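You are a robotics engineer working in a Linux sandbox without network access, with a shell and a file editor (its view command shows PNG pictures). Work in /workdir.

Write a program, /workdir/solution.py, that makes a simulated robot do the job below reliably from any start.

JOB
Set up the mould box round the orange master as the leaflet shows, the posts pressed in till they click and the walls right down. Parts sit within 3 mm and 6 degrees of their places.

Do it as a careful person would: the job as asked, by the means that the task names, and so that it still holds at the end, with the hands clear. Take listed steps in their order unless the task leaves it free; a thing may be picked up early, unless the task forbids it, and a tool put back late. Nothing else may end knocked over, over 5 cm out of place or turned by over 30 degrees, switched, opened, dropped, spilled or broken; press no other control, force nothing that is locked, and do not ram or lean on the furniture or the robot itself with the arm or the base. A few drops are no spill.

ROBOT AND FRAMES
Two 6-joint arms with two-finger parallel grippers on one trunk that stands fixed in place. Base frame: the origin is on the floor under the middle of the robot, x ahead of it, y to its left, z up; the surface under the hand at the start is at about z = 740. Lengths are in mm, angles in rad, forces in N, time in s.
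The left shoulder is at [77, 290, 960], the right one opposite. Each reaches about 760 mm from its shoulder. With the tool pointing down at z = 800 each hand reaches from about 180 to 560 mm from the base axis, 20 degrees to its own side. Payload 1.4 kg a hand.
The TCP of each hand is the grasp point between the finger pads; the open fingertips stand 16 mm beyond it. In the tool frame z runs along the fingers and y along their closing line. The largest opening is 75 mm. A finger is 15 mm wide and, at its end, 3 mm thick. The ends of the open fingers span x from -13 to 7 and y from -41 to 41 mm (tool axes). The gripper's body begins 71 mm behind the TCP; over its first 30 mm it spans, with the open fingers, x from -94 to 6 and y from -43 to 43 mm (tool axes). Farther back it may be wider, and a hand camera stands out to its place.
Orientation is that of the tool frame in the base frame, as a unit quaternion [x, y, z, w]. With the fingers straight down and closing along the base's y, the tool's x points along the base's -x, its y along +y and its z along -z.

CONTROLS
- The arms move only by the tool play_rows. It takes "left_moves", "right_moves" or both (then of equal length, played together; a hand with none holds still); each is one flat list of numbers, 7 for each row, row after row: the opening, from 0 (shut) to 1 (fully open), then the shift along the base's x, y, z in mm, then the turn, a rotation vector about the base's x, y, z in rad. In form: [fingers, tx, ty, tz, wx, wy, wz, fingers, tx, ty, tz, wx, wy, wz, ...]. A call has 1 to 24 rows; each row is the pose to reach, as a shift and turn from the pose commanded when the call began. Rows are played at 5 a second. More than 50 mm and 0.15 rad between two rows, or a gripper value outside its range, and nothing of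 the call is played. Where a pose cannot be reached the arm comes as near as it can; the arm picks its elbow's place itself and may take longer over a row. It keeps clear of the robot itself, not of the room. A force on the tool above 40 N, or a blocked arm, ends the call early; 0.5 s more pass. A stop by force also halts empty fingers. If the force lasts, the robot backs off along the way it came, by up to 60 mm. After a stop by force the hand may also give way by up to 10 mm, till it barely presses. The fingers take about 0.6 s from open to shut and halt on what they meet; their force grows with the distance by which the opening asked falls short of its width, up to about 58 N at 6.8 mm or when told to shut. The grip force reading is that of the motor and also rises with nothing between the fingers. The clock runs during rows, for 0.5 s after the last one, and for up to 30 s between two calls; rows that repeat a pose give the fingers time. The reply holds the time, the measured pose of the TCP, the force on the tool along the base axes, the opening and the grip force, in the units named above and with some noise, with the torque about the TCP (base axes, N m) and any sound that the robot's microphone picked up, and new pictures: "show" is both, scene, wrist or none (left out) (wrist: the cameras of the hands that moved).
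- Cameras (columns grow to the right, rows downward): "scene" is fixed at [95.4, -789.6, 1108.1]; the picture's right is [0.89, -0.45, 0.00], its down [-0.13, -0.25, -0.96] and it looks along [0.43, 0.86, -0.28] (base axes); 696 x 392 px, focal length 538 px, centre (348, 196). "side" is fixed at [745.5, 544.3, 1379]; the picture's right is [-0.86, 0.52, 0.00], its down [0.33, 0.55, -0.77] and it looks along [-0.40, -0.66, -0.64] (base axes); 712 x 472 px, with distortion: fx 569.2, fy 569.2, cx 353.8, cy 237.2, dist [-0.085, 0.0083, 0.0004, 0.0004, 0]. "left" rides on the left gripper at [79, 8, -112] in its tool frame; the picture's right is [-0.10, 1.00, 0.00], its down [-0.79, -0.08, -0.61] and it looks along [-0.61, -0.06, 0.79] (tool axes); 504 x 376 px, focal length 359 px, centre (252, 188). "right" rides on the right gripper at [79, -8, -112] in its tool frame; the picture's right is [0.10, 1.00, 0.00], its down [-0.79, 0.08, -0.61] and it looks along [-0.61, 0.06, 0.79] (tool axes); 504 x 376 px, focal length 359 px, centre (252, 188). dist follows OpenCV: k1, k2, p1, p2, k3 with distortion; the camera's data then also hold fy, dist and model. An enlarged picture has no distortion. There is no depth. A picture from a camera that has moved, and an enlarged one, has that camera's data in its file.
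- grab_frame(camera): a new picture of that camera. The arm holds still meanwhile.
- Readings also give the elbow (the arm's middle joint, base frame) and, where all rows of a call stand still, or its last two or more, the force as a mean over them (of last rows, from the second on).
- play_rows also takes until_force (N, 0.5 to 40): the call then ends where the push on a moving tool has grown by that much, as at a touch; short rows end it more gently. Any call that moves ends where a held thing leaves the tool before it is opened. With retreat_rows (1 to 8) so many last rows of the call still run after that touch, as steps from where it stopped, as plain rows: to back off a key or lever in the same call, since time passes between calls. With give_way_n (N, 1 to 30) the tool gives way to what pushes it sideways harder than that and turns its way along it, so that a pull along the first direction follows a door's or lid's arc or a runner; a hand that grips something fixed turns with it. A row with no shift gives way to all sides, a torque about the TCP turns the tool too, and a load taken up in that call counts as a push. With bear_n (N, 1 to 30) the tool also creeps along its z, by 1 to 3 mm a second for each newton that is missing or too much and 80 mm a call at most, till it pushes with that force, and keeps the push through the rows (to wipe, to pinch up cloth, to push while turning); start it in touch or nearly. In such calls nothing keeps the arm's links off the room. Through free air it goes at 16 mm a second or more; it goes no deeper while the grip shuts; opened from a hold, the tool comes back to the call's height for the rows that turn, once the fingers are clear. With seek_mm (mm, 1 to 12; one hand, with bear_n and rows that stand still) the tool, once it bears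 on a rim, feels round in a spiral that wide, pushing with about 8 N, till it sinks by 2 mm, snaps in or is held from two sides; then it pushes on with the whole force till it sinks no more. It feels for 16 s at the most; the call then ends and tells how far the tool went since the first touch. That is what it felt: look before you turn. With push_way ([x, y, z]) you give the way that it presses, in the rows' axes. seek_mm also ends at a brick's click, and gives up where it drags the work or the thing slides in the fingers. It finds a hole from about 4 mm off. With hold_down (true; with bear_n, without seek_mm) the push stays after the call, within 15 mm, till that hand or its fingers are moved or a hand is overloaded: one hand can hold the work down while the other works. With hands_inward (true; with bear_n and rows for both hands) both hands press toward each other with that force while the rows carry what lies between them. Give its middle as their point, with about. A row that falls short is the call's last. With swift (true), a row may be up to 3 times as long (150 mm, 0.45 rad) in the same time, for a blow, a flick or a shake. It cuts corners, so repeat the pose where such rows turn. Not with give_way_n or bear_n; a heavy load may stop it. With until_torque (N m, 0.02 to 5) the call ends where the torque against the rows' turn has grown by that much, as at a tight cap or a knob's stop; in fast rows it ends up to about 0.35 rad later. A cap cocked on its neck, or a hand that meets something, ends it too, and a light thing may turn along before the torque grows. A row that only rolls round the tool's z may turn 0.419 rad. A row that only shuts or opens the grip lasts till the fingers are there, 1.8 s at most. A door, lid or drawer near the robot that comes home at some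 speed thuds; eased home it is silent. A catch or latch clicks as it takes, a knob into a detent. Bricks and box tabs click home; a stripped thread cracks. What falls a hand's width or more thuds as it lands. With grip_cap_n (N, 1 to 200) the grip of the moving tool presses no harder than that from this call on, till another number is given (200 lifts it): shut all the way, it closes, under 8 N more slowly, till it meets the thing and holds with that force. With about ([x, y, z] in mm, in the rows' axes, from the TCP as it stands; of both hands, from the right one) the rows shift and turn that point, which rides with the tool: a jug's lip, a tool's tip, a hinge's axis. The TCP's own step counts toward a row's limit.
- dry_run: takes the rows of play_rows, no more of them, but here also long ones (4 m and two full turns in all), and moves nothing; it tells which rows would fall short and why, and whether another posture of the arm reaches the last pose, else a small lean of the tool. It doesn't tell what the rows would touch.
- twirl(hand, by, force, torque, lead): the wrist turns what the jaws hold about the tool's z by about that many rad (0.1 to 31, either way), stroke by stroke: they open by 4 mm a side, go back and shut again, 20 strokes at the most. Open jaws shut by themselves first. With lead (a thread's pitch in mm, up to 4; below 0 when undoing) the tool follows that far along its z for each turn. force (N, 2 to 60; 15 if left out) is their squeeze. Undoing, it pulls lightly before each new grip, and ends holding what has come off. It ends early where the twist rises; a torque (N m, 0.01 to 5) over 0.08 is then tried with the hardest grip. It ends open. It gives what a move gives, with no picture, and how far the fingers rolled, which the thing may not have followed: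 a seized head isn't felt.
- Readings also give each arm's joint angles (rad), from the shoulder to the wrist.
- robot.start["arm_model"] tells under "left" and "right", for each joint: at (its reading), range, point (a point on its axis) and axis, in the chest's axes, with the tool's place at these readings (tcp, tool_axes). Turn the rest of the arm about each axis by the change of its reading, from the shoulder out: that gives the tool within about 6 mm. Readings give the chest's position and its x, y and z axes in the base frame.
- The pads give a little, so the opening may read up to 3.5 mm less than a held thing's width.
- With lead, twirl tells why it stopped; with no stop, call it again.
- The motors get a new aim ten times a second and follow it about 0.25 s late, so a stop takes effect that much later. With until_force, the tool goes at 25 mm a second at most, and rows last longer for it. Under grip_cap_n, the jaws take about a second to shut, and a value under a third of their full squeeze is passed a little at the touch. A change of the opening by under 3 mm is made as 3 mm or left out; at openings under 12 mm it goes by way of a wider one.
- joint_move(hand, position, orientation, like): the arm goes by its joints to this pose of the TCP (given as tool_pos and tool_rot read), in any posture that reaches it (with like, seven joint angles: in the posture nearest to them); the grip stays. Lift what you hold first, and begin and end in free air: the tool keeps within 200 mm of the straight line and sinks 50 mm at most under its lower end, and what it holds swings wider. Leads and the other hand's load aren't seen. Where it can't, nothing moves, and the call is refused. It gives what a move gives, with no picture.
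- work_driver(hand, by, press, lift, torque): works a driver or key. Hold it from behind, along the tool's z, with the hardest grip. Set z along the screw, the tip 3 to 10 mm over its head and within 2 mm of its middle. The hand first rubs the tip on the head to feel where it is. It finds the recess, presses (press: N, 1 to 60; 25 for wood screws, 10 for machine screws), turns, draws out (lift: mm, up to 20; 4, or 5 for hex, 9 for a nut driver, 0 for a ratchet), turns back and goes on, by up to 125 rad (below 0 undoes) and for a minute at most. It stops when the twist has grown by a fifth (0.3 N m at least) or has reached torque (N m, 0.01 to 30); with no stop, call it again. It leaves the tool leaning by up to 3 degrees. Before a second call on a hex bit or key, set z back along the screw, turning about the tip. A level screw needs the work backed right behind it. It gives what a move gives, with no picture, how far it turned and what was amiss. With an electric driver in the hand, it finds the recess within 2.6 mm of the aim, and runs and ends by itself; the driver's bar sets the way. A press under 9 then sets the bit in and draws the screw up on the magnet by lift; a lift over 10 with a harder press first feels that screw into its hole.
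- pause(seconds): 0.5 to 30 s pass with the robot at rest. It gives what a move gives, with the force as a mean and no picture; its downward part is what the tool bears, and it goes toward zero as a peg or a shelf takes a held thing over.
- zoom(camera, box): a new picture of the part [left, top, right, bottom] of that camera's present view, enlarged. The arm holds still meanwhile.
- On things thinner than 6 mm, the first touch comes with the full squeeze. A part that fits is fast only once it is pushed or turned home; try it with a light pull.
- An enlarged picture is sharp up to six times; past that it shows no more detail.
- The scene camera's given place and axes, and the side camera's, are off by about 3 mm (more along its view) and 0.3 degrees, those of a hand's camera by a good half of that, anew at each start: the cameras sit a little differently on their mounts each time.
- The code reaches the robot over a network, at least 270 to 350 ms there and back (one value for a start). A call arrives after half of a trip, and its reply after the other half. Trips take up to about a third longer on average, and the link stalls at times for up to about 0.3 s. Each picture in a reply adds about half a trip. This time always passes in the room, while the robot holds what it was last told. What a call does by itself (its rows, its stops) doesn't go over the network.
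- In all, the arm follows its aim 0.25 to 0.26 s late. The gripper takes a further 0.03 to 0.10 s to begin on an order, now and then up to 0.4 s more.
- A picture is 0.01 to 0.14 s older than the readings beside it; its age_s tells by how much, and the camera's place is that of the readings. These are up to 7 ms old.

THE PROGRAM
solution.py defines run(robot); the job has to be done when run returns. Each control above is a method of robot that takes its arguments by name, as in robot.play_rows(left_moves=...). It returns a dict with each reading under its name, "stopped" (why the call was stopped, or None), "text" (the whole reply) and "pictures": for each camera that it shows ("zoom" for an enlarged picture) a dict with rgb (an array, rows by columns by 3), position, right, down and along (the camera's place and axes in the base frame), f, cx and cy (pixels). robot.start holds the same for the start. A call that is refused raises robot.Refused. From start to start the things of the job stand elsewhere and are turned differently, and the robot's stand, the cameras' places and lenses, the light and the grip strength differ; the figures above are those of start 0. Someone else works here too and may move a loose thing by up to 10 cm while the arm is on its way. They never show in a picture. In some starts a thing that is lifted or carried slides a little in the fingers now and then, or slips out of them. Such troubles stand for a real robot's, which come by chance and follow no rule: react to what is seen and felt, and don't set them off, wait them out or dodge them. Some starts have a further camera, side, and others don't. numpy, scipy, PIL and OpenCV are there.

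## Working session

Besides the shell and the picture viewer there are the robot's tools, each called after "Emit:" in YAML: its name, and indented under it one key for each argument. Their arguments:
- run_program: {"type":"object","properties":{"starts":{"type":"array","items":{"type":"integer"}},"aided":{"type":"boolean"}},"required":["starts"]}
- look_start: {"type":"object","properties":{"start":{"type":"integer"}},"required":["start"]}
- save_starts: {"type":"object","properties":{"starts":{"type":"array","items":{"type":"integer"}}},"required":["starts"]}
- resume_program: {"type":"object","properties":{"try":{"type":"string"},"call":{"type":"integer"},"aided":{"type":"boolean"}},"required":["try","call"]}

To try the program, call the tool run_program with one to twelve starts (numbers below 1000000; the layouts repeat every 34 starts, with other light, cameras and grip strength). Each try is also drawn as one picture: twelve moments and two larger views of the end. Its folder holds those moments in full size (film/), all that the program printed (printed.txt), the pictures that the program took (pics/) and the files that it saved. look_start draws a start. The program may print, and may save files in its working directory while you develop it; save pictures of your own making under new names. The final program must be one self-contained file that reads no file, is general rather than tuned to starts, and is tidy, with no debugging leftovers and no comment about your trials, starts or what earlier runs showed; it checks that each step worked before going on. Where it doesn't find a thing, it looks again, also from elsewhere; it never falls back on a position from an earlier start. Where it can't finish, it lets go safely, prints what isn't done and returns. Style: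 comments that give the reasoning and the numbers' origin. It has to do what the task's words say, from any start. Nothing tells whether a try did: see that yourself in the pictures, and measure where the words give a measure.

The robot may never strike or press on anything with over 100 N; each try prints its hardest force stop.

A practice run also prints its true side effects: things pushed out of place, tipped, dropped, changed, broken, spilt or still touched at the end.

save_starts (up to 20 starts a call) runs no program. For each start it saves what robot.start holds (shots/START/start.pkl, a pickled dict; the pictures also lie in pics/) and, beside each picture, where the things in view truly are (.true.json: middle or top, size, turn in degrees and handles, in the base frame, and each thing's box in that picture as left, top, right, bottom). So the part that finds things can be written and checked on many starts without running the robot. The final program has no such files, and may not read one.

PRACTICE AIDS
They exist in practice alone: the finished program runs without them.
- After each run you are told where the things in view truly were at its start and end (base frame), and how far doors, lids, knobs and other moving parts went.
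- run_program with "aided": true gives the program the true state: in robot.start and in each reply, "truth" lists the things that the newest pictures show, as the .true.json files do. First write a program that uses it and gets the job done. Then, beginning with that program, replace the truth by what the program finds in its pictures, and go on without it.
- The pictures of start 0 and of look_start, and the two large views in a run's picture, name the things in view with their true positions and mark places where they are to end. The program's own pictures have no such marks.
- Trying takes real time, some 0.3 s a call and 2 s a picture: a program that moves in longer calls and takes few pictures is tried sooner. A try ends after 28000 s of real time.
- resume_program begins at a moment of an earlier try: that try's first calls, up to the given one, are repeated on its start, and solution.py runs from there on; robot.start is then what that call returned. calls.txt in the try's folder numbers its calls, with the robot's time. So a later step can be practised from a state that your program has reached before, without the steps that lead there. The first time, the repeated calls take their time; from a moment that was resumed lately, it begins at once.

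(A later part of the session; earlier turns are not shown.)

```bash
cd /workdir && cat src/a_kin.py src/b_vision.py
```

```text
from functools import lru_cache
from itertools import product

import numpy as np
import cv2
from scipy.optimize import least_squares
from scipy.spatial import ConvexHull
from scipy.spatial.transform import Rotation

UP = np.array([0.0, 0.0, 1.0])
DEG = np.pi / 180


# ---------------------------------------------------------------- poses (4 x 4, mm)

def pose(R=None, p=(0, 0, 0)):
    T = np.eye(4)
    if R is not None:
        T[:3, :3] = R
    T[:3, 3] = p
    return T


def inv(T):
    R = T[:3, :3].T
    return pose(R, -R @ T[:3, 3])


def rot(v):
    return cv2.Rodrigues(np.asarray(v, float))[0]


def rotvec(R):
    return Rotation.from_matrix(R).as_rotvec()


def rot_z(a):
    return rot([0, 0, a])


def apply(T, pts):
    return np.asarray(pts, float) @ T[:3, :3].T + T[:3, 3]


def shifted(T, d):
    return pose(T[:3, :3], T[:3, 3] + d)


def unit(v):
    v = np.asarray(v, float)
    return v / np.maximum(np.linalg.norm(v, axis=-1, keepdims=True), 1e-12)


def wrap(a, period=2 * np.pi):
    return (a + period / 2) % period - period / 2


def gap(A, B):
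    """Shift and turn (base axes) that take pose A to pose B."""
    return B[:3, 3] - A[:3, 3], rotvec(B[:3, :3] @ A[:3, :3].T)


def nudged(T, shift, turn):
    return pose(rot(turn) @ T[:3, :3], T[:3, 3] + shift)


def between(A, B, s):
    shift, turn = gap(A, B)
    return nudged(A, s * shift, s * turn)


# ---------------------------------------------------------------- kinematics

class Kinematics:
    """Closed-form model of one arm: a swivel, three parallel pitch joints, wrist yaw and roll.

    The link lengths are those of robot.start["arm_model"], turned back to the straight posture.
    """
    SHOULDER_OUT, UPPER, FORE, WRIST = 20.0, 264.0, (245.0, 60.0), 74.0
    TCP = np.array([44.0, 0.0, 166.3])      # from the crossing of the last two axes, tool axes
    LEAST_BEND = 0.4                        # a straighter elbow adds 10 mm of reach and steers badly
    USED = [0, 1, 3, 4, 5, 6]               # the third of the seven readings is no joint
    HOME = np.array([0, 0.3, 1.56, 1.27, 1.57, 0])      # the hand straight down, ahead of its shoulder

    def __init__(self, start, side, gains=np.zeros(6)):
        model = start["arm_model"][side]
        self.sign = float(np.sign(model["axis"][0][2]))
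        self.origin = self.shoulder = np.array([*model["point"][0][:2], model["point"][1][2]]) + np.round(start["chest position"])
        self.low, self.high = np.array(model["range"])[self.USED].T
        # The true joint angles less their readings: in the home posture, and for each rad away from it.
        self.offsets, self.gains = np.zeros(6), gains
        self.home = self.forward(self.HOME)[:3, 3]

    def errors(self, q):
        return self.offsets + self.gains * (q - self.HOME)

    def set_offsets(self, offsets):
        """Measured on the robot: whatever the offsets, the TCP's place reads true in the home posture."""
        self.offsets, self.origin = offsets, self.shoulder
        self.origin = self.shoulder + self.home - self.forward(self.HOME)[:3, 3]

    def chain(self, q):
        """For joint angles (n, 6): tool poses (n, 4, 4), and a point and the direction of each axis."""
        q = np.atleast_2d(q + self.errors(q))
        n = len(q)
        az = self.sign * q[:, 0]
        out = np.stack([np.cos(az), np.sin(az), np.zeros(n)], 1)
        side = np.cross(UP, out)

        def pitched(a):
            c, s = np.cos(a)[:, None], np.sin(a)[:, None]
            return c * out - s * UP, s * out + c * UP

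        shoulder = self.origin + self.SHOULDER_OUT * out
        elbow = shoulder + self.UPPER * pitched(q[:, 1])[1]
        ahead, above = pitched(q[:, 1] + q[:, 2] - np.pi / 2)
        wrist = elbow + self.FORE[0] * ahead + self.FORE[1] * above
        ahead, above = pitched(q[:, 1] + q[:, 2] + q[:, 3] - np.pi / 2)
        cross = wrist + self.WRIST * ahead
        yaw = (-self.sign * (q[:, 4] - np.pi / 2))[:, None]
        z = np.cos(yaw) * ahead + np.sin(yaw) * side
        y0 = np.cross(above, z)
        roll = (self.sign * q[:, 5])[:, None]
        x = -np.cos(roll) * above + np.sin(roll) * y0
        T = np.tile(np.eye(4), (n, 1, 1))
        T[:, :3, :3] = np.stack([x, np.cross(z, x), z], 2)
        T[:, :3, 3] = cross + T[:, :3, :3] @ self.TCP
        points = np.stack([np.tile(self.origin, (n, 1)), shoulder, elbow, wrist, cross, cross], 1)
        axes = np.stack([np.tile(self.sign * UP, (n, 1)), side, side, side, -self.sign * above, self.sign * z], 1)
        return T, points, axes

    def forward(self, q):
        return self.chain(q)[0][0]

    def jacobian(self, q, point):
        """Shift (mm) and turn of a point that rides with the tool, per rad of each joint: (6, 6)."""
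        _, points, axes = self.chain(q)
        return np.hstack([np.cross(axes[0], point - points[0]), axes[0]]).T

    def inverse(self, T):
        """Joint angles (n, 6), elbow up, and the least distance (rad) to a limit: below 0 if out of reach.

        For a pose out of reach the angles are those of a near pose within the limits.
        """
        T = np.asarray(T).reshape(-1, 4, 4)
        R = T[:, :3, :3]
        w = T[:, :3, 3] - R @ self.TCP - self.origin
        az = np.arctan2(w[:, 1], w[:, 0])
        out = np.stack([np.cos(az), np.sin(az), np.zeros(len(T))], 1)
        side = np.cross(UP, out)
        x, z = R[:, :, 0], R[:, :, 2]
        yaw = np.arcsin(np.clip((z * side).sum(1), -1, 1))
        pitch = wrap(np.arctan2(-z[:, 2], (z * out).sum(1)) - 0.8) + 0.8
        above = np.sin(pitch)[:, None] * out + np.cos(pitch)[:, None] * UP
        roll = np.arctan2((x * np.cross(above, z)).sum(1), -(x * above).sum(1))
        r = np.hypot(w[:, 0], w[:, 1]) - self.SHOULDER_OUT - self.WRIST * np.cos(pitch)
        h = w[:, 2] + self.WRIST * np.sin(pitch)
        fore, kink = np.hypot(*self.FORE), np.arctan2(self.FORE[0], self.FORE[1])
        c = (r * r + h * h - self.UPPER ** 2 - fore ** 2) / (2 * self.UPPER * fore)
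        least = self.LEAST_BEND + self.errors(self.LEAST_BEND - kink + np.pi / 2)[2]
        spare = np.where(c < 1, np.arccos(np.clip(c, -1, 1)), 1 - c) - least
        bend = np.maximum(spare, 0) + least
        q2 = np.arctan2(r, h) - np.arctan2(fore * np.sin(bend), self.UPPER + fore * np.cos(bend))
        q3 = bend - kink + np.pi / 2
        q = np.stack([self.sign * az, q2, q3, pitch - q2 - q3 + np.pi / 2,
                      np.pi / 2 - self.sign * yaw, self.sign * roll], 1)
        q -= self.errors(q) / (1 + self.gains)
        margin = np.minimum(np.minimum(q - self.low, self.high - q).min(1), spare)
        return np.clip(q, self.low, self.high), margin


# ---------------------------------------------------------------- shapes

def box_corners(x, y, z):
    return np.array([[a, b, c] for a in x for b in y for c in z], float)


def ring(radius, z, n=20):
    a = np.arange(n) * 2 * np.pi / n
    return np.stack([radius * np.cos(a), radius * np.sin(a), np.full(n, float(z))], 1)


def rectangle(hx, hy, z, at=(0, 0)):
    return np.array([[-hx, -hy, z], [hx, -hy, z], [hx, hy, z], [-hx, hy, z]], float) + [*at, 0]


class Shape:
    """Convex solids, which hide and collide, and points on the edges that show in a picture."""

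    def __init__(self):
        self.solids, self.corners, self.flanks = [], [], []
        self.points, self.tangents, self.weights = np.zeros((0, 3)), np.zeros((0, 3)), np.zeros(0)

    def solid(self, corners):
        corners = np.asarray(corners, float)
        self.solids.append(np.unique(ConvexHull(corners).equations.round(5), axis=0))
        self.corners.append(corners)
        return self

    def add(self, points, tangents, weight):
        self.points = np.vstack([self.points, points])
        self.tangents = np.vstack([self.tangents, np.broadcast_to(tangents, np.shape(points))])
        self.weights = np.r_[self.weights, np.full(len(points), float(weight))]

    def line(self, a, b, step, trim=0.0, weight=1.0):
        a, b = np.array(a, float), np.array(b, float)
        t = unit(b - a)
        a, b = a + trim * t, b - trim * t
        n = max(1, int(round(np.linalg.norm(b - a) / step)))
        self.add(a + ((np.arange(n) + 0.5) / n)[:, None] * (b - a), t, weight)

    def loop(self, corners, step, trim=0.0, weight=1.0):
        for a, b in zip(corners, np.roll(corners, -1, 0)):
            self.line(a, b, step, trim, weight)

    def circle(self, radius, z, n, weight=1.0):
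        points = ring(radius, z, n)
        self.add(points, unit(np.cross(UP, points)), weight)

    def flank(self, r0, z0, r1, z1, n, weight=1.0):
        """A cone about the z axis: its outline depends on where it is seen from."""
        self.flanks.append((r0, z0, r1, z1, n, weight))

    def join(self, other, T):
        """Takes in another shape at pose T; a round one has to stand on the z axis."""
        for corners, planes in zip(other.corners, other.solids):
            self.corners.append(apply(T, corners))
            self.solids.append(planes @ inv(T))
        self.points, self.weights = np.vstack([self.points, apply(T, other.points)]), np.r_[self.weights, other.weights]
        self.tangents = np.vstack([self.tangents, other.tangents @ T[:3, :3].T])
        self.flanks += [(r0, z0 + T[2, 3], r1, z1 + T[2, 3], n, weight) for r0, z0, r1, z1, n, weight in other.flanks]

    def edges(self, eye):
        """Edge points, their directions and weights for an eye given in the shape's axes."""
        points, tangents, weights = [self.points], [self.tangents], [self.weights]
        for r0, z0, r1, z1, n, weight in self.flanks:
            c = (r0 + (r1 - r0) * (eye[2] - z0) / (z1 - z0)) / max(np.hypot(*eye[:2]), 1e-6)
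            if abs(c) < 0.97:
                for a in np.arctan2(eye[1], eye[0]) + np.array([-1, 1]) * np.arccos(c):
                    p0, p1 = (np.array([r * np.cos(a), r * np.sin(a), z]) for r, z in ((r0, z0), (r1, z1)))
                    points.append(p0 + ((np.arange(n) + 0.5) / n)[:, None] * (p1 - p0))
                    tangents.append(np.tile(unit(p1 - p0), (n, 1)))
                    weights.append(np.full(n, weight))
        return np.vstack(points), np.vstack(tangents), np.concatenate(weights)

    def hides(self, eye, points, grow):
        """Which of the points (shape's axes) lie behind or in the solids grown by `grow` mm."""
        hidden = np.zeros(len(points), bool)
        rays = points - eye
        for planes in self.solids:
            outside = planes[:, :3] @ eye + planes[:, 3] - grow
            rate = rays @ planes[:, :3].T
            t = -outside / np.where(np.abs(rate) < 1e-9, 1e-9, rate)
            enter = np.where(rate < 0, t, 0).max(1)
            hidden |= np.maximum(enter, 0) < np.minimum(np.where(rate >= 0, t, 1).min(1), 1)
        return hidden

    def distance(self, points):
        """Distance of the points (shape's axes) from the solids; never too large, below 0 inside."""
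        return np.min([(points @ p[:, :3].T + p[:, 3]).max(-1) for p in self.solids], 0)


# ---------------------------------------------------------------- pictures

class View:
    """A picture without distortion, with the pose of its camera (x right, y down, z along)."""

    def __init__(self, picture):
        self.f, self.centre = picture["f"], np.array([picture["cx"], picture["cy"]]) - 0.5
        rgb = np.ascontiguousarray(picture["rgb"])
        if picture.get("dist") is not None:
            K = np.array([[self.f, 0, self.centre[0]], [0, picture.get("fy", self.f), self.centre[1]], [0, 0, 1]])
            square = K.copy()
            square[1, 1] = self.f
            rgb = cv2.undistort(rgb, K, np.array(picture["dist"], float), None, square)
        self.rgb = rgb
        self.size = np.array(rgb.shape[1::-1])
        u, _, vt = np.linalg.svd(np.stack([picture["right"], picture["down"], picture["along"]], 1))
        self.pose = pose(u @ vt, picture["position"])
        self.blurred, self.maps, self.covers = {}, {}, []

    def smooth(self, sigma):
        if sigma not in self.blurred:
            # The root evens out the contrast of edges on dark and on bright things.
            level = np.sqrt(self.rgb.astype(np.float32) + 8) * 20
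            self.blurred[sigma] = cv2.GaussianBlur(level, (0, 0), sigma)
        return self.blurred[sigma]

    def tints(self):
        """Logs of red over green, blue over green and brightness, each less the wooden table's."""
        if "tints" not in self.maps:
            level = np.log(cv2.GaussianBlur(self.rgb.astype(np.float32), (0, 0), 1.0) + 4)
            tints = np.dstack([level[..., 0] - level[..., 1], level[..., 2] - level[..., 1], level.mean(2)])
            wood = ((tints > [-0.05, -0.7, 4.6]) & (tints < [0.4, -0.11, 6])).all(2)
            self.maps["tints"] = tints - np.median(tints[wood] if wood.any() else tints.reshape(-1, 3), 0)
        return self.maps["tints"]

    def clear(self):
        """1 where a pixel isn't hidden by the camera's own hand, else 0."""
        if "clear" not in self.maps:
            mask = np.ones(self.size[::-1], np.float32)
            for shape, place, _ in self.covers:
                for corners in shape.corners:
                    pixels = np.clip(self.project(apply(place, corners)), -9000, 9000)
                    cv2.fillConvexPoly(mask, cv2.convexHull(pixels.astype(np.int32)), 0)
            self.maps["clear"] = cv2.erode(mask, np.ones((5, 5)))
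        return self.maps["clear"]

    def edge_map(self, blur):
        """For 8 directions of an edge's normal: how near (0 to 1) each pixel is to a clear edge, on a scale of `blur` px."""
        if blur not in self.maps:
            level = self.smooth(1.0)
            gx, gy = (cv2.Sobel(level, -1, *order, ksize=1, scale=0.5) for order in ((1, 0), (0, 1)))
            xx, yy, xy = (gx * gx).sum(2), (gy * gy).sum(2), (gx * gy).sum(2)
            angle, slope = 0.5 * np.arctan2(2 * xy, xx - yy), np.sqrt((xx + yy + np.hypot(xx - yy, 2 * xy)) / 2)
            here, across = np.dstack(np.meshgrid(*map(np.arange, self.size))), np.dstack([np.cos(angle), np.sin(angle)])
            crest = (slope >= sample(slope, here + across)) & (slope >= sample(slope, here - across))
            strength = crest * slope ** 2 / (slope ** 2 + 5.0 ** 2)
            layers = [(strength * np.exp(-0.5 * (wrap(angle - k * np.pi / 8, np.pi) / 0.28) ** 2)).astype(np.float32) for k in range(8)]
            fall = np.exp(-0.5 * (np.arange(-2 * blur, 2 * blur + 1) / blur) ** 2)
            for axis in (1, 2):
                layers = np.max([w * np.roll(layers, k - 2 * blur, axis) for k, w in enumerate(fall.astype(np.float32))], 0)
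            self.maps[blur] = layers
        return self.maps[blur]

    def pixels(self, points):
        """Pixels of points given in the camera's axes."""
        return self.centre + self.f * points[..., :2] / np.maximum(points[..., 2:], 1.0)

    def project(self, points):
        return self.pixels(apply(inv(self.pose), points))

    def inside(self, pixels, border=0):
        return ((pixels >= border) & (pixels <= self.size - 1 - border)).all(-1)

    def on_level(self, pixels, z):
        """Where the rays through these pixels meet the height z."""
        rays = np.c_[(np.atleast_2d(pixels) - self.centre) / self.f, np.ones(len(np.atleast_2d(pixels)))] @ self.pose[:3, :3].T
        return self.pose[:3, 3] + rays * ((z - self.pose[2, 3]) / np.minimum(rays[:, 2], -1e-3))[:, None]


def sample(image, pixels):
    """Bilinear values of an image at pixels (..., 2)."""
    flat = pixels.reshape(-1, 2).astype(np.float32)
    padded = np.zeros((-(-max(len(flat), 1) // 1024) * 1024, 2), np.float32)
    padded[:len(flat)] = flat
    values = cv2.remap(image, padded.reshape(-1, 1024, 2), None, cv2.INTER_LINEAR, borderMode=cv2.BORDER_REPLICATE)
    return values.reshape(len(padded), -1)[:len(flat)].reshape(pixels.shape[:-1] + image.shape[2:])


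def visible_edges(view, shape, T, covers=()):
    """Edge points and directions (shape's axes) and weights that the view shows of a shape at pose T.

    `covers` lists (shape, pose, margin) of what may stand in the way.
    """
    eye = apply(inv(T), view.pose[:3, 3])
    points, tangents, weights = shape.edges(eye)
    world = apply(T, points)
    local = apply(inv(view.pose), world)
    keep = view.inside(view.pixels(local), 3) & (local[:, 2] > 20)
    keep &= np.abs((unit(points - eye) * tangents).sum(1)) < 0.985
    keep[keep] = ~shape.hides(eye, points[keep], -0.12)
    for other, place, margin in covers:
        back = inv(place)
        keep[keep] = ~other.hides(apply(back, view.pose[:3, 3]), apply(back, world[keep]), margin)
    return points[keep], tangents[keep], weights[keep]


def outline(view, T, points, tangents):
    """Camera-frame points, pixels and picture normals of edge points of a shape at pose T."""
    M = inv(view.pose) @ T
    local = apply(M, points)
    pixels = view.pixels(local)
    along = unit(view.pixels(local + 0.1 * tangents @ M[:3, :3].T) - pixels)
    return local, pixels, along[:, ::-1] * [1, -1]


def edge_candidates(view, pixels, normals, reach, sigma):
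    """The colour steps within `reach` px along each normal: offsets and strengths (0 to 1), (n, 4) each."""
    step = 0.5 * max(1.0, sigma)
    n = int(np.ceil(reach / step)) + 2
    across = np.arange(-n, n + 1) * step
    along = normals[:, ::-1] * [1, -1]
    grid = pixels[:, None, None] + across[None, :, None, None] * normals[:, None, None]
    grid = grid + (np.array([-1.5, 0, 1.5]) * max(1.0, sigma))[None, None, :, None] * along[:, None, None]
    colour = sample(view.smooth(sigma), grid)
    profile = colour.mean(2)
    slope = np.linalg.norm(profile[:, 2:] - profile[:, :-2], axis=2) / (2 * step)
    sideways = np.linalg.norm(colour[:, 2:-2, 2] - colour[:, 2:-2, 0], axis=2) / (3 * max(1.0, sigma))
    a, b, c = slope[:, :-2], slope[:, 1:-1], slope[:, 2:]
    # A step of 14 levels counts half; steps that run across the model's edge count nothing.
    height = np.maximum(b - 1.5 * sideways, 0) * np.hypot(sigma, 0.8) * 2.5
    strength = np.where((b >= a) & (b > c), height ** 2 / (height ** 2 + 14.0 ** 2), 0)
    strength *= view.inside(grid[:, 2:-2, 1], 1)
    offset = across[2:-2] + step * 0.5 * (a - c) / np.minimum(a - 2 * b + c, -1e-6)
    best = np.argsort(-strength - 1e-4 * height, 1)[:, :4]
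    strength = np.take_along_axis(strength, best, 1)
    return np.where(strength > 0, np.take_along_axis(offset, best, 1), 0), strength


def soft_match(offsets, strengths, predicted, width):
    """For each edge point the offset that the candidates agree on, and how well they support it."""
    weight = strengths * np.exp(-0.5 * ((offsets - predicted[:, None]) / width) ** 2)
    sharp = weight ** 2
    return (sharp * offsets).sum(1) / (sharp.sum(1) + 1e-30), weight.max(1)


def twist_rows(view, local, normals, pivot):
    """How far (px) each edge point moves along its normal per shift and turn (base axes) about `pivot`."""
    R = view.pose[:3, :3]
    push = np.c_[normals, -(normals * local[:, :2]).sum(1) / local[:, 2]] * (view.f / local[:, 2:]) @ R.T
    return np.c_[push, np.cross(apply(view.pose, local) - pivot, push)]


def fit(view, shape, T, spread, reach, covers=(), axes=np.eye(3)):
    """The pose near T at which a shape's edges lie on the picture's, and the share of them that do.

    `spread` says how far off T may be: shifts (mm) along `axes`, then turns (degrees) about them.
    `reach` (mm) is how far from the shape's edges the picture's are sought at first.
    """
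    frame = np.kron(np.eye(2), axes)
    prior = frame @ np.diag((np.array(spread) * [1, 1, 1, DEG, DEG, DEG]) ** -2.0) @ frame.T
    middle = shape.points.mean(0)
    first = T = T @ pose(None, middle)
    scale = view.f / np.linalg.norm(T[:3, 3] - view.pose[:3, 3])
    finest = max(2.0, 0.6 * scale)
    widest = max(reach * scale, finest)
    support = 0.0
    for span in [*np.geomspace(widest, finest, 2 + int(2 * np.log(widest / finest))), finest]:
        points, tangents, weights = visible_edges(view, shape, T @ pose(None, -middle), [*view.covers, *covers])
        if len(points) < 12:
            return first @ pose(None, -middle), 0.0
        local, pixels, normals = outline(view, T, points - middle, tangents)
        rows = twist_rows(view, local, normals, T[:3, 3])
        offsets, strengths = edge_candidates(view, pixels, normals, span, max(0.7, round(min(span / 6, 3) * 2) / 2))
        step = np.zeros(6)
        for width in np.geomspace(0.6 * span, 0.28 * span, 4):
            found, agreed = soft_match(offsets, strengths, rows @ step, width)
            # Neighbouring points err alike, so an outline is worth about 40 separate ones at most.
            trust = weights * agreed / width ** 2 / max(1, weights.sum() / 40)
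            step = np.linalg.solve(prior + rows.T @ (rows * trust[:, None]),
                                   prior @ np.r_[gap(T, first)] + rows.T @ (trust * found))
        T = nudged(T, step[:3], step[3:])
        support = (weights * agreed).sum() / weights.sum()
    return T @ pose(None, -middle), support


def best_fit(view, shape, T, others, spread, reach, covers=(), axes=np.eye(3)):
    """Fits from T and from other poses that the thing may have jumped to, which have to fit clearly better."""
    fits = [fit(view, shape, start, spread, r, covers, axes) for start, r in [(T, reach), (T, reach / 2), *product(others, [2.5])]]
    return max(fits, key=lambda found: found[1] - 0.08 * min(np.linalg.norm(apply(found[0], shape.points) - apply(T, shape.points), axis=1).mean() / 6, 1))


def sweep(view, shape, poses, shifts, covers=(), most=4):
    """Tries each pose at many shifts, 2 mm apart, in a wide picture; gives those where most edges meet the picture's."""
    found = []
    for T in poses:
        points, tangents, weights = visible_edges(view, shape, T, [*view.covers, *covers])
        if len(points) >= 12:
            some = np.searchsorted(np.cumsum(weights), (np.arange(150) + 0.5) / 150 * weights.sum())
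            local, _, normals = outline(view, T, points[some], tangents[some])
            pixels = view.pixels(local + (shifts @ view.pose[:3, :3])[:, None])
            layer = np.round(np.arctan2(normals[:, 1], normals[:, 0]) / (np.pi / 8)) % 8
            edges = view.edge_map(int(np.clip(round(view.f / np.median(local[:, 2])), 1, 4))).reshape(-1, view.size[0])
            scores = (sample(edges, pixels + layer[:, None] * [0, view.size[1]]) * view.inside(pixels, 1)).mean(1)
            for _ in range(2):
                found.append((scores.max(), shifted(T, shifts[scores.argmax()])))
                scores[np.linalg.norm(shifts - shifts[scores.argmax()], axis=1) < 4.5] = 0
    return [T for _, T in sorted(found, key=lambda entry: -entry[0])[:most]]


def lattice(x, y, z):
    """Points 2 mm apart in a box of these half sizes."""
    return np.array(list(product(*(np.arange(-(half // 2) * 2, half + 0.1, 2.0) for half in (x, y, z)))))
```

```bash
cd /workdir && cat src/c_parts.py src/d_find.py
```

```text
# ---------------------------------------------------------------- the things of the job (sizes in mm)

TABLE = 740.0
PLATE_TOP, HOLDER_TOP = 16.0, 20.0
SOCKETS = [(x, y) for x in (-55, 55) for y in (-42, 42)]
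HOLDER_SOCKETS = [(x, y) for x in (-26, 26) for y in (-26, 26)]


def add_sockets(shape, places, z):
    for at in places:
        shape.loop(rectangle(7.4, 7.4, z, at), 4, 1.5, 0.5)
        shape.loop(rectangle(6.2, 6.2, z - 1.25, at), 3, 1.5)


def slab(hx, hy, top):
    """A block with rounded corners and a 1 mm chamfer round its top."""
    shape = Shape().solid(np.vstack([rectangle(hx, hy, 0), rectangle(hx, hy, top - 1.5)]))
    shape.loop(rectangle(hx, hy, top - 1), 7, 7, 0.5)
    shape.loop(rectangle(hx - 1, hy - 1, top), 7, 7, 0.5)
    shape.loop(rectangle(hx, hy, 0.3), 7, 7)
    return shape


def plate_shape():
    shape = slab(85, 70, PLATE_TOP)
    add_sockets(shape, SOCKETS, PLATE_TOP)
    shape.circle(2.75, 24, 6)
    shape.flank(4, 17, 4, 21.5, 2)
    return shape


def post_holder_shape():
    shape = slab(52, 52, HOLDER_TOP)
    add_sockets(shape, HOLDER_SOCKETS, HOLDER_TOP)
    return shape


def funnel_holder_shape():
    shape = slab(28, 28, 24)
    shape.circle(6.2, 22.7, 12)
    return shape


def post_shape():
    """Origin at the shoulder: a core with four corner bars, tapered on top, and the tenon below."""
    shape = Shape().solid(box_corners((-5, 5), (-5, 5), (0, 54)))
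    shape.solid(np.vstack([rectangle(6, 6, 0), rectangle(6, 6, -8), rectangle(5, 5, -9)]))
    for k in range(4):
        R = rot_z(k * np.pi / 2)
        low, mid, top = (np.array([[s, s, z], [10, s, z], [10, 10, z], [s, 10, z]]) @ R.T
                         for s, z in ((2.85, 0), (2.85, 53), (4.45, 56)))
        shape.solid(np.vstack([low, mid, top]))
        shape.loop(top, 2, 0.7)
        shape.line(low[2], top[2], 4, 1)
        for i in (1, 3):
            shape.line(low[i], mid[i], 4, 1, 0.7)
            shape.line(low[i], low[2], 2, 0.7)
        shape.line(R @ [6, 6, 0], R @ [6, 6, -8], 2.3, 0.7)
        shape.line(R @ [5, -2.85, 54], R @ [5, 2.85, 54], 2.2, 0.7, 0.7)
    shape.loop(rectangle(5, 5, -9), 2, 0.7, 0.7)
    shape.loop(rectangle(6, 6, -8), 2.2, 0.7, 0.7)
    return shape


def wall_shape(half, notch):
    """Origin in the middle of the lower edge; x runs along the wall."""
    rim = [(half, 0), (half, 52), *notch, *[(-x, z) for x, z in notch[::-1]], (-half, 52), (-half, 0)]
    shape = Shape().solid(box_corners((-half, half), (-2.5, 2.5), (0, min(z for _, z in rim[1:-1]))))
    for sign in (-1, 1):
        if notch:
            shape.solid([[sign * x, y, z] for x, z in rim[:4] for y in (-2.5, 2.5)])
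        shape.loop(np.array([[x, sign * 2.5, z] for x, z in rim]), 3.5, 0.7)
    # Seen edge-on, as it is in the hand, only the short edges tell where a wall is along itself.
    for x, z in rim:
        shape.line([x, -2.5, z], [x, 2.5, z], 0.6, 0.7, 1.5)
    for x in (-half, half) if notch else ():
        shape.line([x, -2.5, 48], [x, 2.5, 48], 0.6, 0.7, 0.5)      # a seam
    return shape


def bridge_shape():
    """Origin on the ground between the feet; the bar spans z 9 to 18."""
    shape = Shape().solid(box_corners((-69, 69), (-13, 13), (9, 17.5)))
    shape.loop(rectangle(68.8, 12.8, 17.7), 3.5, 1)
    for sign in (-1, 1):
        foot = [(58.1, 9), (61.1, 0), (69, 0), (69, 17.5)]
        shape.solid([[sign * x, y, z] for x, z in foot for y in (-13, 13)])
        shape.line([-58, sign * 13, 9], [58, sign * 13, 9], 4, 1)
        for z in (0, 9):            # the foot's lower edge, and its seam with the bar
            shape.line([sign * 69, -13, z], [sign * 69, 13, z], 3, 1)
        for (x0, z0), (x1, z1) in zip(foot, foot[1:]):
            for y in (-13, 13):
                shape.line([sign * x0, y, z0], [sign * x1, y, z1], 2.5, 0.7)
    shape.circle(7.5, 18, 12, 0.5)
    shape.circle(6.2, 16.7, 16)
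    return shape


def funnel_shape():
    """Origin at the tip of the spout."""
    shape = Shape().solid(np.vstack([ring(24, 46, 32), ring(24, 35, 32), ring(10.4, 16.7, 32), ring(10.4, 15, 32)]))
    shape.solid(np.vstack([ring(5.75, 15), ring(5.75, 0)]))
    shape.circle(24, 46, 36)
    shape.circle(22.1, 46, 36, 0.7)
    shape.circle(24, 35, 30, 0.5)
    shape.circle(10.4, 15, 18, 0.7)
    shape.circle(5.6, 0.3, 14)
    shape.flank(24, 35, 24, 46, 3)
    shape.flank(10.4, 16.7, 24, 35, 6)
    shape.flank(5.75, 1, 5.75, 15, 4)
    return shape


def master_shape():
    shape = Shape().solid(np.vstack([ring(23.3, 1, 32), ring(23.3, 30, 32), ring(21.8, 32, 32)]))
    shape.circle(21.8, 32, 36)
    shape.circle(19.2, 32, 36)
    shape.circle(23.3, 1, 36, 0.5)
    shape.flank(23.3, 2, 23.3, 29, 7)
    return shape


def hold(tip, tilt, lean=0.0, skew=0.0):
    """Tool pose in a part's axes: the fingers close along y and end at `tip`.

    A tilt (degrees) above 0 lowers the hand's camera; lean and skew set the pads askew on the part.
    """
    R = rot_z(skew * DEG) @ rot([lean * DEG, 0, 0]) @ rot([0, -tilt * DEG, 0]) @ np.diag([-1.0, 1, -1])
    return pose(R, tip - R @ [1, 0, 16])


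class Kind:
    """A kind of thing: its looks, its like turns about z, the ways it rests and the ways to hold it.

    `entry` is the height above its place at which it meets the lead-in on its way down.
    """

    def __init__(self, name, shape, colour, turns, rests, grips=(), entry=0):
        self.name, self.shape, self.colour = name, shape, colour
        self.turns = np.array([pose(rot_z(2 * np.pi * k / turns)) for k in range(turns)])
        self.round = turns > 4
        self.corners = np.vstack(shape.corners)
        self.middle = (self.corners.min(0) + self.corners.max(0)) / 2
        self.bulk = Shape().solid(self.corners)
        self.rests = [pose(R, [*-(R @ self.middle)[:2], TABLE + (-(self.corners @ R[2]).min() if z is None else z)])
                      for R, z in rests]
        self.holds = np.array([T for T, _, _ in grips])
        self.widths = np.array([width for _, width, _ in grips])
        self.costs = np.array([cost for _, _, cost in grips])
        # A part that is gripped askew turns till it lies flat on the pads: that hold is listed before its askew ones.
        square = [np.abs(T[:3, 1]).max() > 0.9999 for T in self.holds]
        self.settled = np.maximum.accumulate(np.arange(len(grips)) * square).astype(int)
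        self.entry, self.tip = entry, self.corners[:, 2].min() * UP

    def skin(self, rest):
        """Points of a resting thing that show its colour from wherever above it is seen."""
        corners = apply(rest, self.corners)
        low, high = corners.min(0), corners.max(0)
        points = np.random.default_rng(0).uniform(low + [1, 1, 0.45 * (high - low)[2]], high - 1, (400, 3))
        points = points[self.shape.distance(apply(inv(rest), points)) < -0.8][:24]
        if self.colour == "metal":          # its sides mirror the table
            points[:, 2] = high[2]
        return points


def post_grips():
    grips = [(hold([0, 0, 32], tilt), 20, abs(tilt) / 40) for tilt in (0, 12, 24, 36, 48, -12, -24)]
    # Held aslant, a post can be both taken off the table and stood up.
    grips += [(hold([-2.5 * np.sign(tilt), 0, z], tilt), 20, 1.5) for tilt in (-42, -48, -54, 54, 59, 64) for z in (36, 42)]
    # From straight above, a lying post can only be laid elsewhere: by its sides or by its ends.
    grips += [(hold([-2.5 * np.sign(tilt), 0, z], tilt), 20, abs(z - 28) / 20 + abs(abs(tilt) - 90) / 40)
              for tilt in (-70, -90, -110, 70, 90, 110) for z in (8, 18, 28, 38, 48)]
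    return grips + [(pose(rot([a, 0, 0]), [0, 0, 23.5]) @ hold([0, 0, -3], 0), 65, 2.5) for a in (-np.pi / 2, np.pi / 2)]


def wall_grips():
    return [(hold([x, 0, 33], tilt, lean), round(5 + 38 * np.sin(abs(lean) * DEG)), abs(tilt) / 40 + abs(x) / 30 + abs(lean))
            for tilt in (0, 12, 24, 36, 48, 58, -12, -24) for x in (-20, -10, 0, 10, 20)
            for lean in (0, -3, 3, -6, 6, -9, 9, -12, 12, -16, 16)]


def bridge_grips():
    return [(hold([x, 0, 7], tilt, 0, skew), round(26 / np.cos(skew * DEG) + 24 * abs(np.tan(skew * DEG))),
             abs(tilt) / 40 + abs(x) / 30 + abs(skew) / 5)
            for tilt in (0, 15, 30, 42, 50, 57, -15) for x in (0, -22, 22, -50, 50) for skew in (0, -15, 15, -30, 30, -42, 42)]


def cup_grips(width, heights):
    """The fingertips pass the axis by 6 mm, so that the pads' faces hold the widest part."""
    return [(hold([1 + 6 * np.sin(tilt * DEG), 0, z], tilt), width, abs(tilt - 10) / 40 + (z - heights[0]) / 8)
            for tilt in (0, 10, 20, 28, 36, 43, 50, 57, -12) for z in heights]


LEVEL, ON_SIDE = np.eye(3), rot([0, np.pi / 2, 0])
PLATE = Kind("base plate", plate_shape(), "dark", 2, [(LEVEL, 0)])
POST = Kind("post", post_shape(), "metal", 4, [(LEVEL, HOLDER_TOP), (ON_SIDE, None)], post_grips(), 9)
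MASTER = Kind("master", master_shape(), "orange", 24, [(LEVEL, 0)], cup_grips(46.6, (14, 21)), 8)
WHITE = Kind("white wall", wall_shape(49.5, []), "white", 2, [(LEVEL, 8)], wall_grips(), 56)
BLUE = Kind("blue wall", wall_shape(36.5, [(15.1, 52), (13.7, 48)]), "blue", 2, [(LEVEL, 8)], wall_grips(), 56)
BRIDGE = Kind("bridge", bridge_shape(), "yellow", 2, [(LEVEL, 0)], bridge_grips(), 4)
FUNNEL = Kind("funnel", funnel_shape(), "red", 24, [(LEVEL, 0), (LEVEL, 9)], cup_grips(48, (29, 34)), 15)
POST_HOLDER = Kind("post holder", post_holder_shape(), "brown", 4, [(LEVEL, 0)])
WALL_HOLDER = Kind("wall holder", slab(58, 96, HOLDER_TOP), "brown", 2, [(LEVEL, 0)])
FUNNEL_HOLDER = Kind("funnel holder", funnel_holder_shape(), "brown", 4, [(LEVEL, 0)])

# The leaflet's steps in their order, with the parts' places in the plate's axes.
STEPS = [(POST, [pose(None, [x, y, PLATE_TOP]) for x, y in SOCKETS]),
         (MASTER, [pose(None, [0, 0, PLATE_TOP])]),
         (WHITE, [pose(None, [0, y, PLATE_TOP]) for y in (-42, 42)]),
         (BLUE, [pose(rot_z(np.pi / 2), [x, 0, PLATE_TOP]) for x in (-55, 55)]),
         (BRIDGE, [pose(None, [0, 0, PLATE_TOP + 39])]),
         (FUNNEL, [pose(None, [0, 0, PLATE_TOP + 42])])]


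class Thing:
    def __init__(self, kind, T):
        self.kind, self.T = kind, T
        self.place = None               # its place in the plate's axes, once it is built in
        self.home = False               # whether it is right down there, and a post has clicked

    @property
    def middle(self):
        return apply(self.T, self.kind.middle)

    @property
    def lying(self):
        return self.T[2, 2] < 0.5


# ---------------------------------------------------------------- the hand (tool axes)

def hand_solids(width):
    """Corners of the convex pieces of the hand at this opening."""
    sections = [[(6.5, 2.5, 16), (-4.5, 2.5, 16)], [(6.5, 6, 0), (-20, 4, 0)], [(6.5, 13, -22), (-42, 7, -22)],
                [(6.5, 18, -35), (-60, 10, -35)], [(6.5, 22, -48), (-93, 12, -48)], [(6.5, 23, -72), (-93, 23, -72)]]
    solids = [np.array([[x, sign * (width / 2 + y * outer), z] for x, y, z in a + b for outer in (0, 1)])
              for a, b in zip(sections, sections[1:]) for sign in (-1, 1)]
    solids.append(box_corners((-94, 7), (-43, 43), (-100, -62)))
    solids.append(np.vstack([ring(31, z, 8) for z in (-100, -200)]) + [-44, 0, 0])
    solids.append(box_corners((72, 102), (-22, 22), (-137, -107)))      # the camera, on either hand
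    solids.append(box_corners((-15, 72), (-13, 13), (-132, -120)))      # its stalk
    return solids


@lru_cache(None)
def hand_shape(width):
    shape = Shape()
    for corners in hand_solids(width)[:11]:
        shape.solid(corners)
    return shape


@lru_cache(None)
def hand_points(width):
    """Points on the hand's edges and across its faces, and the room that each should keep."""
    points = []
    for corners in hand_solids(width):
        step = 4 if corners[:, 2].max() > -30 else 9
        for face in ConvexHull(corners).simplices:
            for a, b in zip(corners[face], corners[np.roll(face, 1)]):
                points.append(np.linspace(a, b, 2 + int(np.linalg.norm(b - a) / step)))
    points = np.unique(np.vstack(points).round(1), axis=0)
    # Errors of the tool's angle count the more the farther a point is from the fingertips.
    return points, np.minimum(np.linalg.norm(points - [0, 0, 16], axis=1) / 30, 4)


def finger_edges():
    """The edges that a hand's camera sees of its fully open fingers."""
    shape = Shape()
    for sign in (-1, 1):
        side = np.array([1, sign, 1])
        shape.line(side * [5.3, 41.7, 8.4], side * [5.3, 45.0, -10.6], 1.5, 1)
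        shape.line(side * [5.3, 45.0, -10.6], side * [5.3, 63.8, -55.6], 2.3, 2)
        shape.line(side * [-12.6, 37.5, 8.4], side * [-41.8, 38.8, -27.6], 2.4, 2)
        shape.line(side * [3.8, 37.5, 15], side * [-4.2, 37.5, 15], 1.1, 0.5)
    return shape


# ---------------------------------------------------------------- finding things

# Least and greatest tints (see View.tints) of each colour, as measured under varied light.
COLOURS = {"metal": ((-0.25, 0.07, -0.35), (0.02, 0.40, 0.7)),
           "white": ((-0.20, 0.09, -0.45), (-0.02, 0.35, 0.6)),
           "dark": ((-0.25, 0.15, -1.1), (-0.05, 0.42, -0.25)),
           "blue": ((-1.0, 0.42, -1.5), (-0.24, 1.2, 0.2)),
           "yellow": ((-0.1, -2.0, -1.0), (0.2, -0.42, 0.3)),
           "orange": ((0.33, -0.8, -1.4), (0.85, -0.06, -0.15)),
           "red": ((0.50, 0.0, -2.0), (2.0, 0.5, -0.4)),
           "brown": ((0.03, -0.25, -0.8), (0.2, -0.02, -0.08))}


def colour_map(view, colour):
    """How well (0 to 1) each pixel has the colour."""
    if colour not in view.maps:
        low, high = np.array(COLOURS[colour], np.float32)
        off = np.maximum(np.maximum(low - view.tints(), view.tints() - high), 0) / np.float32([0.05, 0.05, 0.15])
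        view.maps[colour] = np.exp(-0.5 * (off ** 2).sum(2)) * view.clear()
    return view.maps[colour]


def pixels_at(view, points, spots):
    """Columns and rows of points (n, 3) or (m, n, 3), turned about z and shifted by each of the spots (m, 3: x, y, yaw)."""
    c, s = np.cos(spots[:, 2:]), np.sin(spots[:, 2:])
    x, y, z = np.moveaxis(points, -1, 0)
    x, y = c * x - s * y + spots[:, :1], s * x + c * y + spots[:, 1:2]
    u, v, w = (a * x + b * y + (c * z + d) for a, b, c, d in inv(view.pose)[:3].tolist())
    w = float(view.f) / np.maximum(w, 1)
    return u * w + float(view.centre[0]), v * w + float(view.centre[1])


def lookup(image, u, v):
    return cv2.remap(image, u.astype(np.float32), v.astype(np.float32), cv2.INTER_NEAREST)


def coloured(view, kind, points, spots):
    """At each spot the share of the points in sight that have the kind's colour; less if many are out of sight."""
    u, v = pixels_at(view, points.astype(np.float32), spots)
    return lookup(colour_map(view, kind.colour), u, v).sum(1) / np.maximum(lookup(view.clear(), u, v).sum(1), 0.6 * len(points))


@lru_cache(None)
def templates(kind, rest):
    """Edge points and directions of a resting thing, seen from every 15 degrees round and 12 degrees off the vertical."""
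    T, found = kind.rests[rest], np.zeros((24, 7, 2, 72, 3), np.float32)
    for i, j in np.ndindex(*found.shape[:2]):
        eye = apply(inv(T), rot_z(i * 15 * DEG) @ rot([0, (j + 0.3) * 12 * DEG, 0]) @ (300 * UP) + TABLE * UP)
        points, tangents, weights = kind.shape.edges(eye)
        keep = ~kind.shape.hides(eye, points, -0.12) & (np.abs((unit(points - eye) * tangents).sum(1)) < 0.95)
        if T[2, 3] > TABLE + 1 and T[2, 2] > 0.9:           # what stands in a holder shows only above it
            keep &= apply(T, points)[:, 2] > TABLE + HOLDER_TOP
        share = np.cumsum(weights * keep)
        some = np.searchsorted(share, (np.arange(72) + 0.5) / 72 * share[-1])
        found[i, j] = apply(T, points[some]), tangents[some] @ T[:3, :3].T
    return found


def edge_scores(view, kind, rest, spots, blur):
    """For each spot how well the picture has edges where, and as, the thing would show them."""
    to_eye = view.pose[:2, 3] - spots[:, :2]
    round_about = np.round((np.arctan2(to_eye[:, 1], to_eye[:, 0]) - spots[:, 2]) / (15 * DEG)).astype(int) % 24
    slant = np.minimum(np.arctan2(np.hypot(*to_eye.T), view.pose[2, 3] - TABLE) // (12 * DEG), 6).astype(int)
    points, tangents = np.moveaxis(templates(kind, rest)[round_about, slant], 1, 0)
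    (u, v), (u1, v1) = pixels_at(view, points, spots), pixels_at(view, points + tangents, spots)
    layer = np.round(np.arctan2(u - u1, v1 - v) / (np.pi / 8)) % 8
    seen = lookup(view.clear(), u, v)
    found = lookup(view.edge_map(blur).reshape(-1, view.size[0]), u, v + layer * int(view.size[1]))
    return (found * seen).sum(1) / np.maximum(seen.sum(1), 0.8 * seen.shape[1])


def search(view, kind, centre, radius, slack=2.0, most=6):
    """The likeliest poses of things of a kind that rest within `radius` of `centre`, as (score, pose), best first.

    Spots are tried every `slack` mm, which is also how far an edge may lie from where it is expected.
    """
    steps = np.arange(-radius, radius + 1, slack)
    grid = np.stack(np.meshgrid(steps, steps), -1).reshape(-1, 2)
    grid = grid[np.hypot(*grid.T) <= radius] + centre[:2]
    found = []
    for rest, T in enumerate(kind.rests):
        skin, upright = kind.skin(T), abs(T[2, 2]) > 0.9
        size = np.hypot(*apply(T, kind.corners)[:, :2].T).max()
        period = 2 * np.pi / (len(kind.turns) if upright else 1)
        yaws = [0.0] if kind.round and upright else np.linspace(0, period, int(period * size / (1.3 * slack)) + 1, endpoint=False)
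        # Colour sifts the spots cheaply: first at the thing's middle, then all over it.
        # A patch of the colour that is far larger than the thing, such as a leaflet, is left out.
        pixels, scale = view.project(np.c_[grid, np.full(len(grid), skin[:, 2].mean())]), view.f / (view.pose[2, 3] - TABLE)
        near, far = (sample(cv2.blur(colour_map(view, kind.colour), (1 + int(mm * scale),) * 2)
                            / (cv2.blur(view.clear(), (1 + int(mm * scale),) * 2) + 0.01), pixels) for mm in (14, 3.5 * size))
        spots = grid[view.inside(pixels) & (near > 0.25) & (far < 0.7)]
        spots = np.c_[np.repeat(spots, len(yaws), 0), np.tile(yaws, len(spots))].astype(np.float32)
        for first in range(0, len(spots), 10000):
            some = spots[first:first + 10000]
            colour = coloured(view, kind, skin, some)
            some, colour = some[colour > 0.5], colour[colour > 0.5]
            if len(some):
                scores = edge_scores(view, kind, rest, some, int(np.clip(round(0.7 * slack * scale), 1, 8))) * np.sqrt(colour)
                found += [(scores[i], pose(rot_z(some[i, 2]), [*some[i, :2], 0]) @ T) for i in apart(some[:, :2], scores, most)]
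    middles = np.array([apply(T, kind.middle)[:2] for _, T in found]).reshape(-1, 2)
    return [found[i] for i in apart(middles, np.array([score for score, _ in found]), most)]


def apart(places, scores, most):
    """Indices of the best scores, each at least 16 mm from a better one; no two parts' middles can be nearer."""
    chosen, scores = [], scores.copy()
    while len(chosen) < most and len(scores) and scores.max() > 0:
        chosen.append(scores.argmax())
        scores[np.hypot(*(places - places[chosen[-1]]).T) < 16] = 0
    return chosen
```

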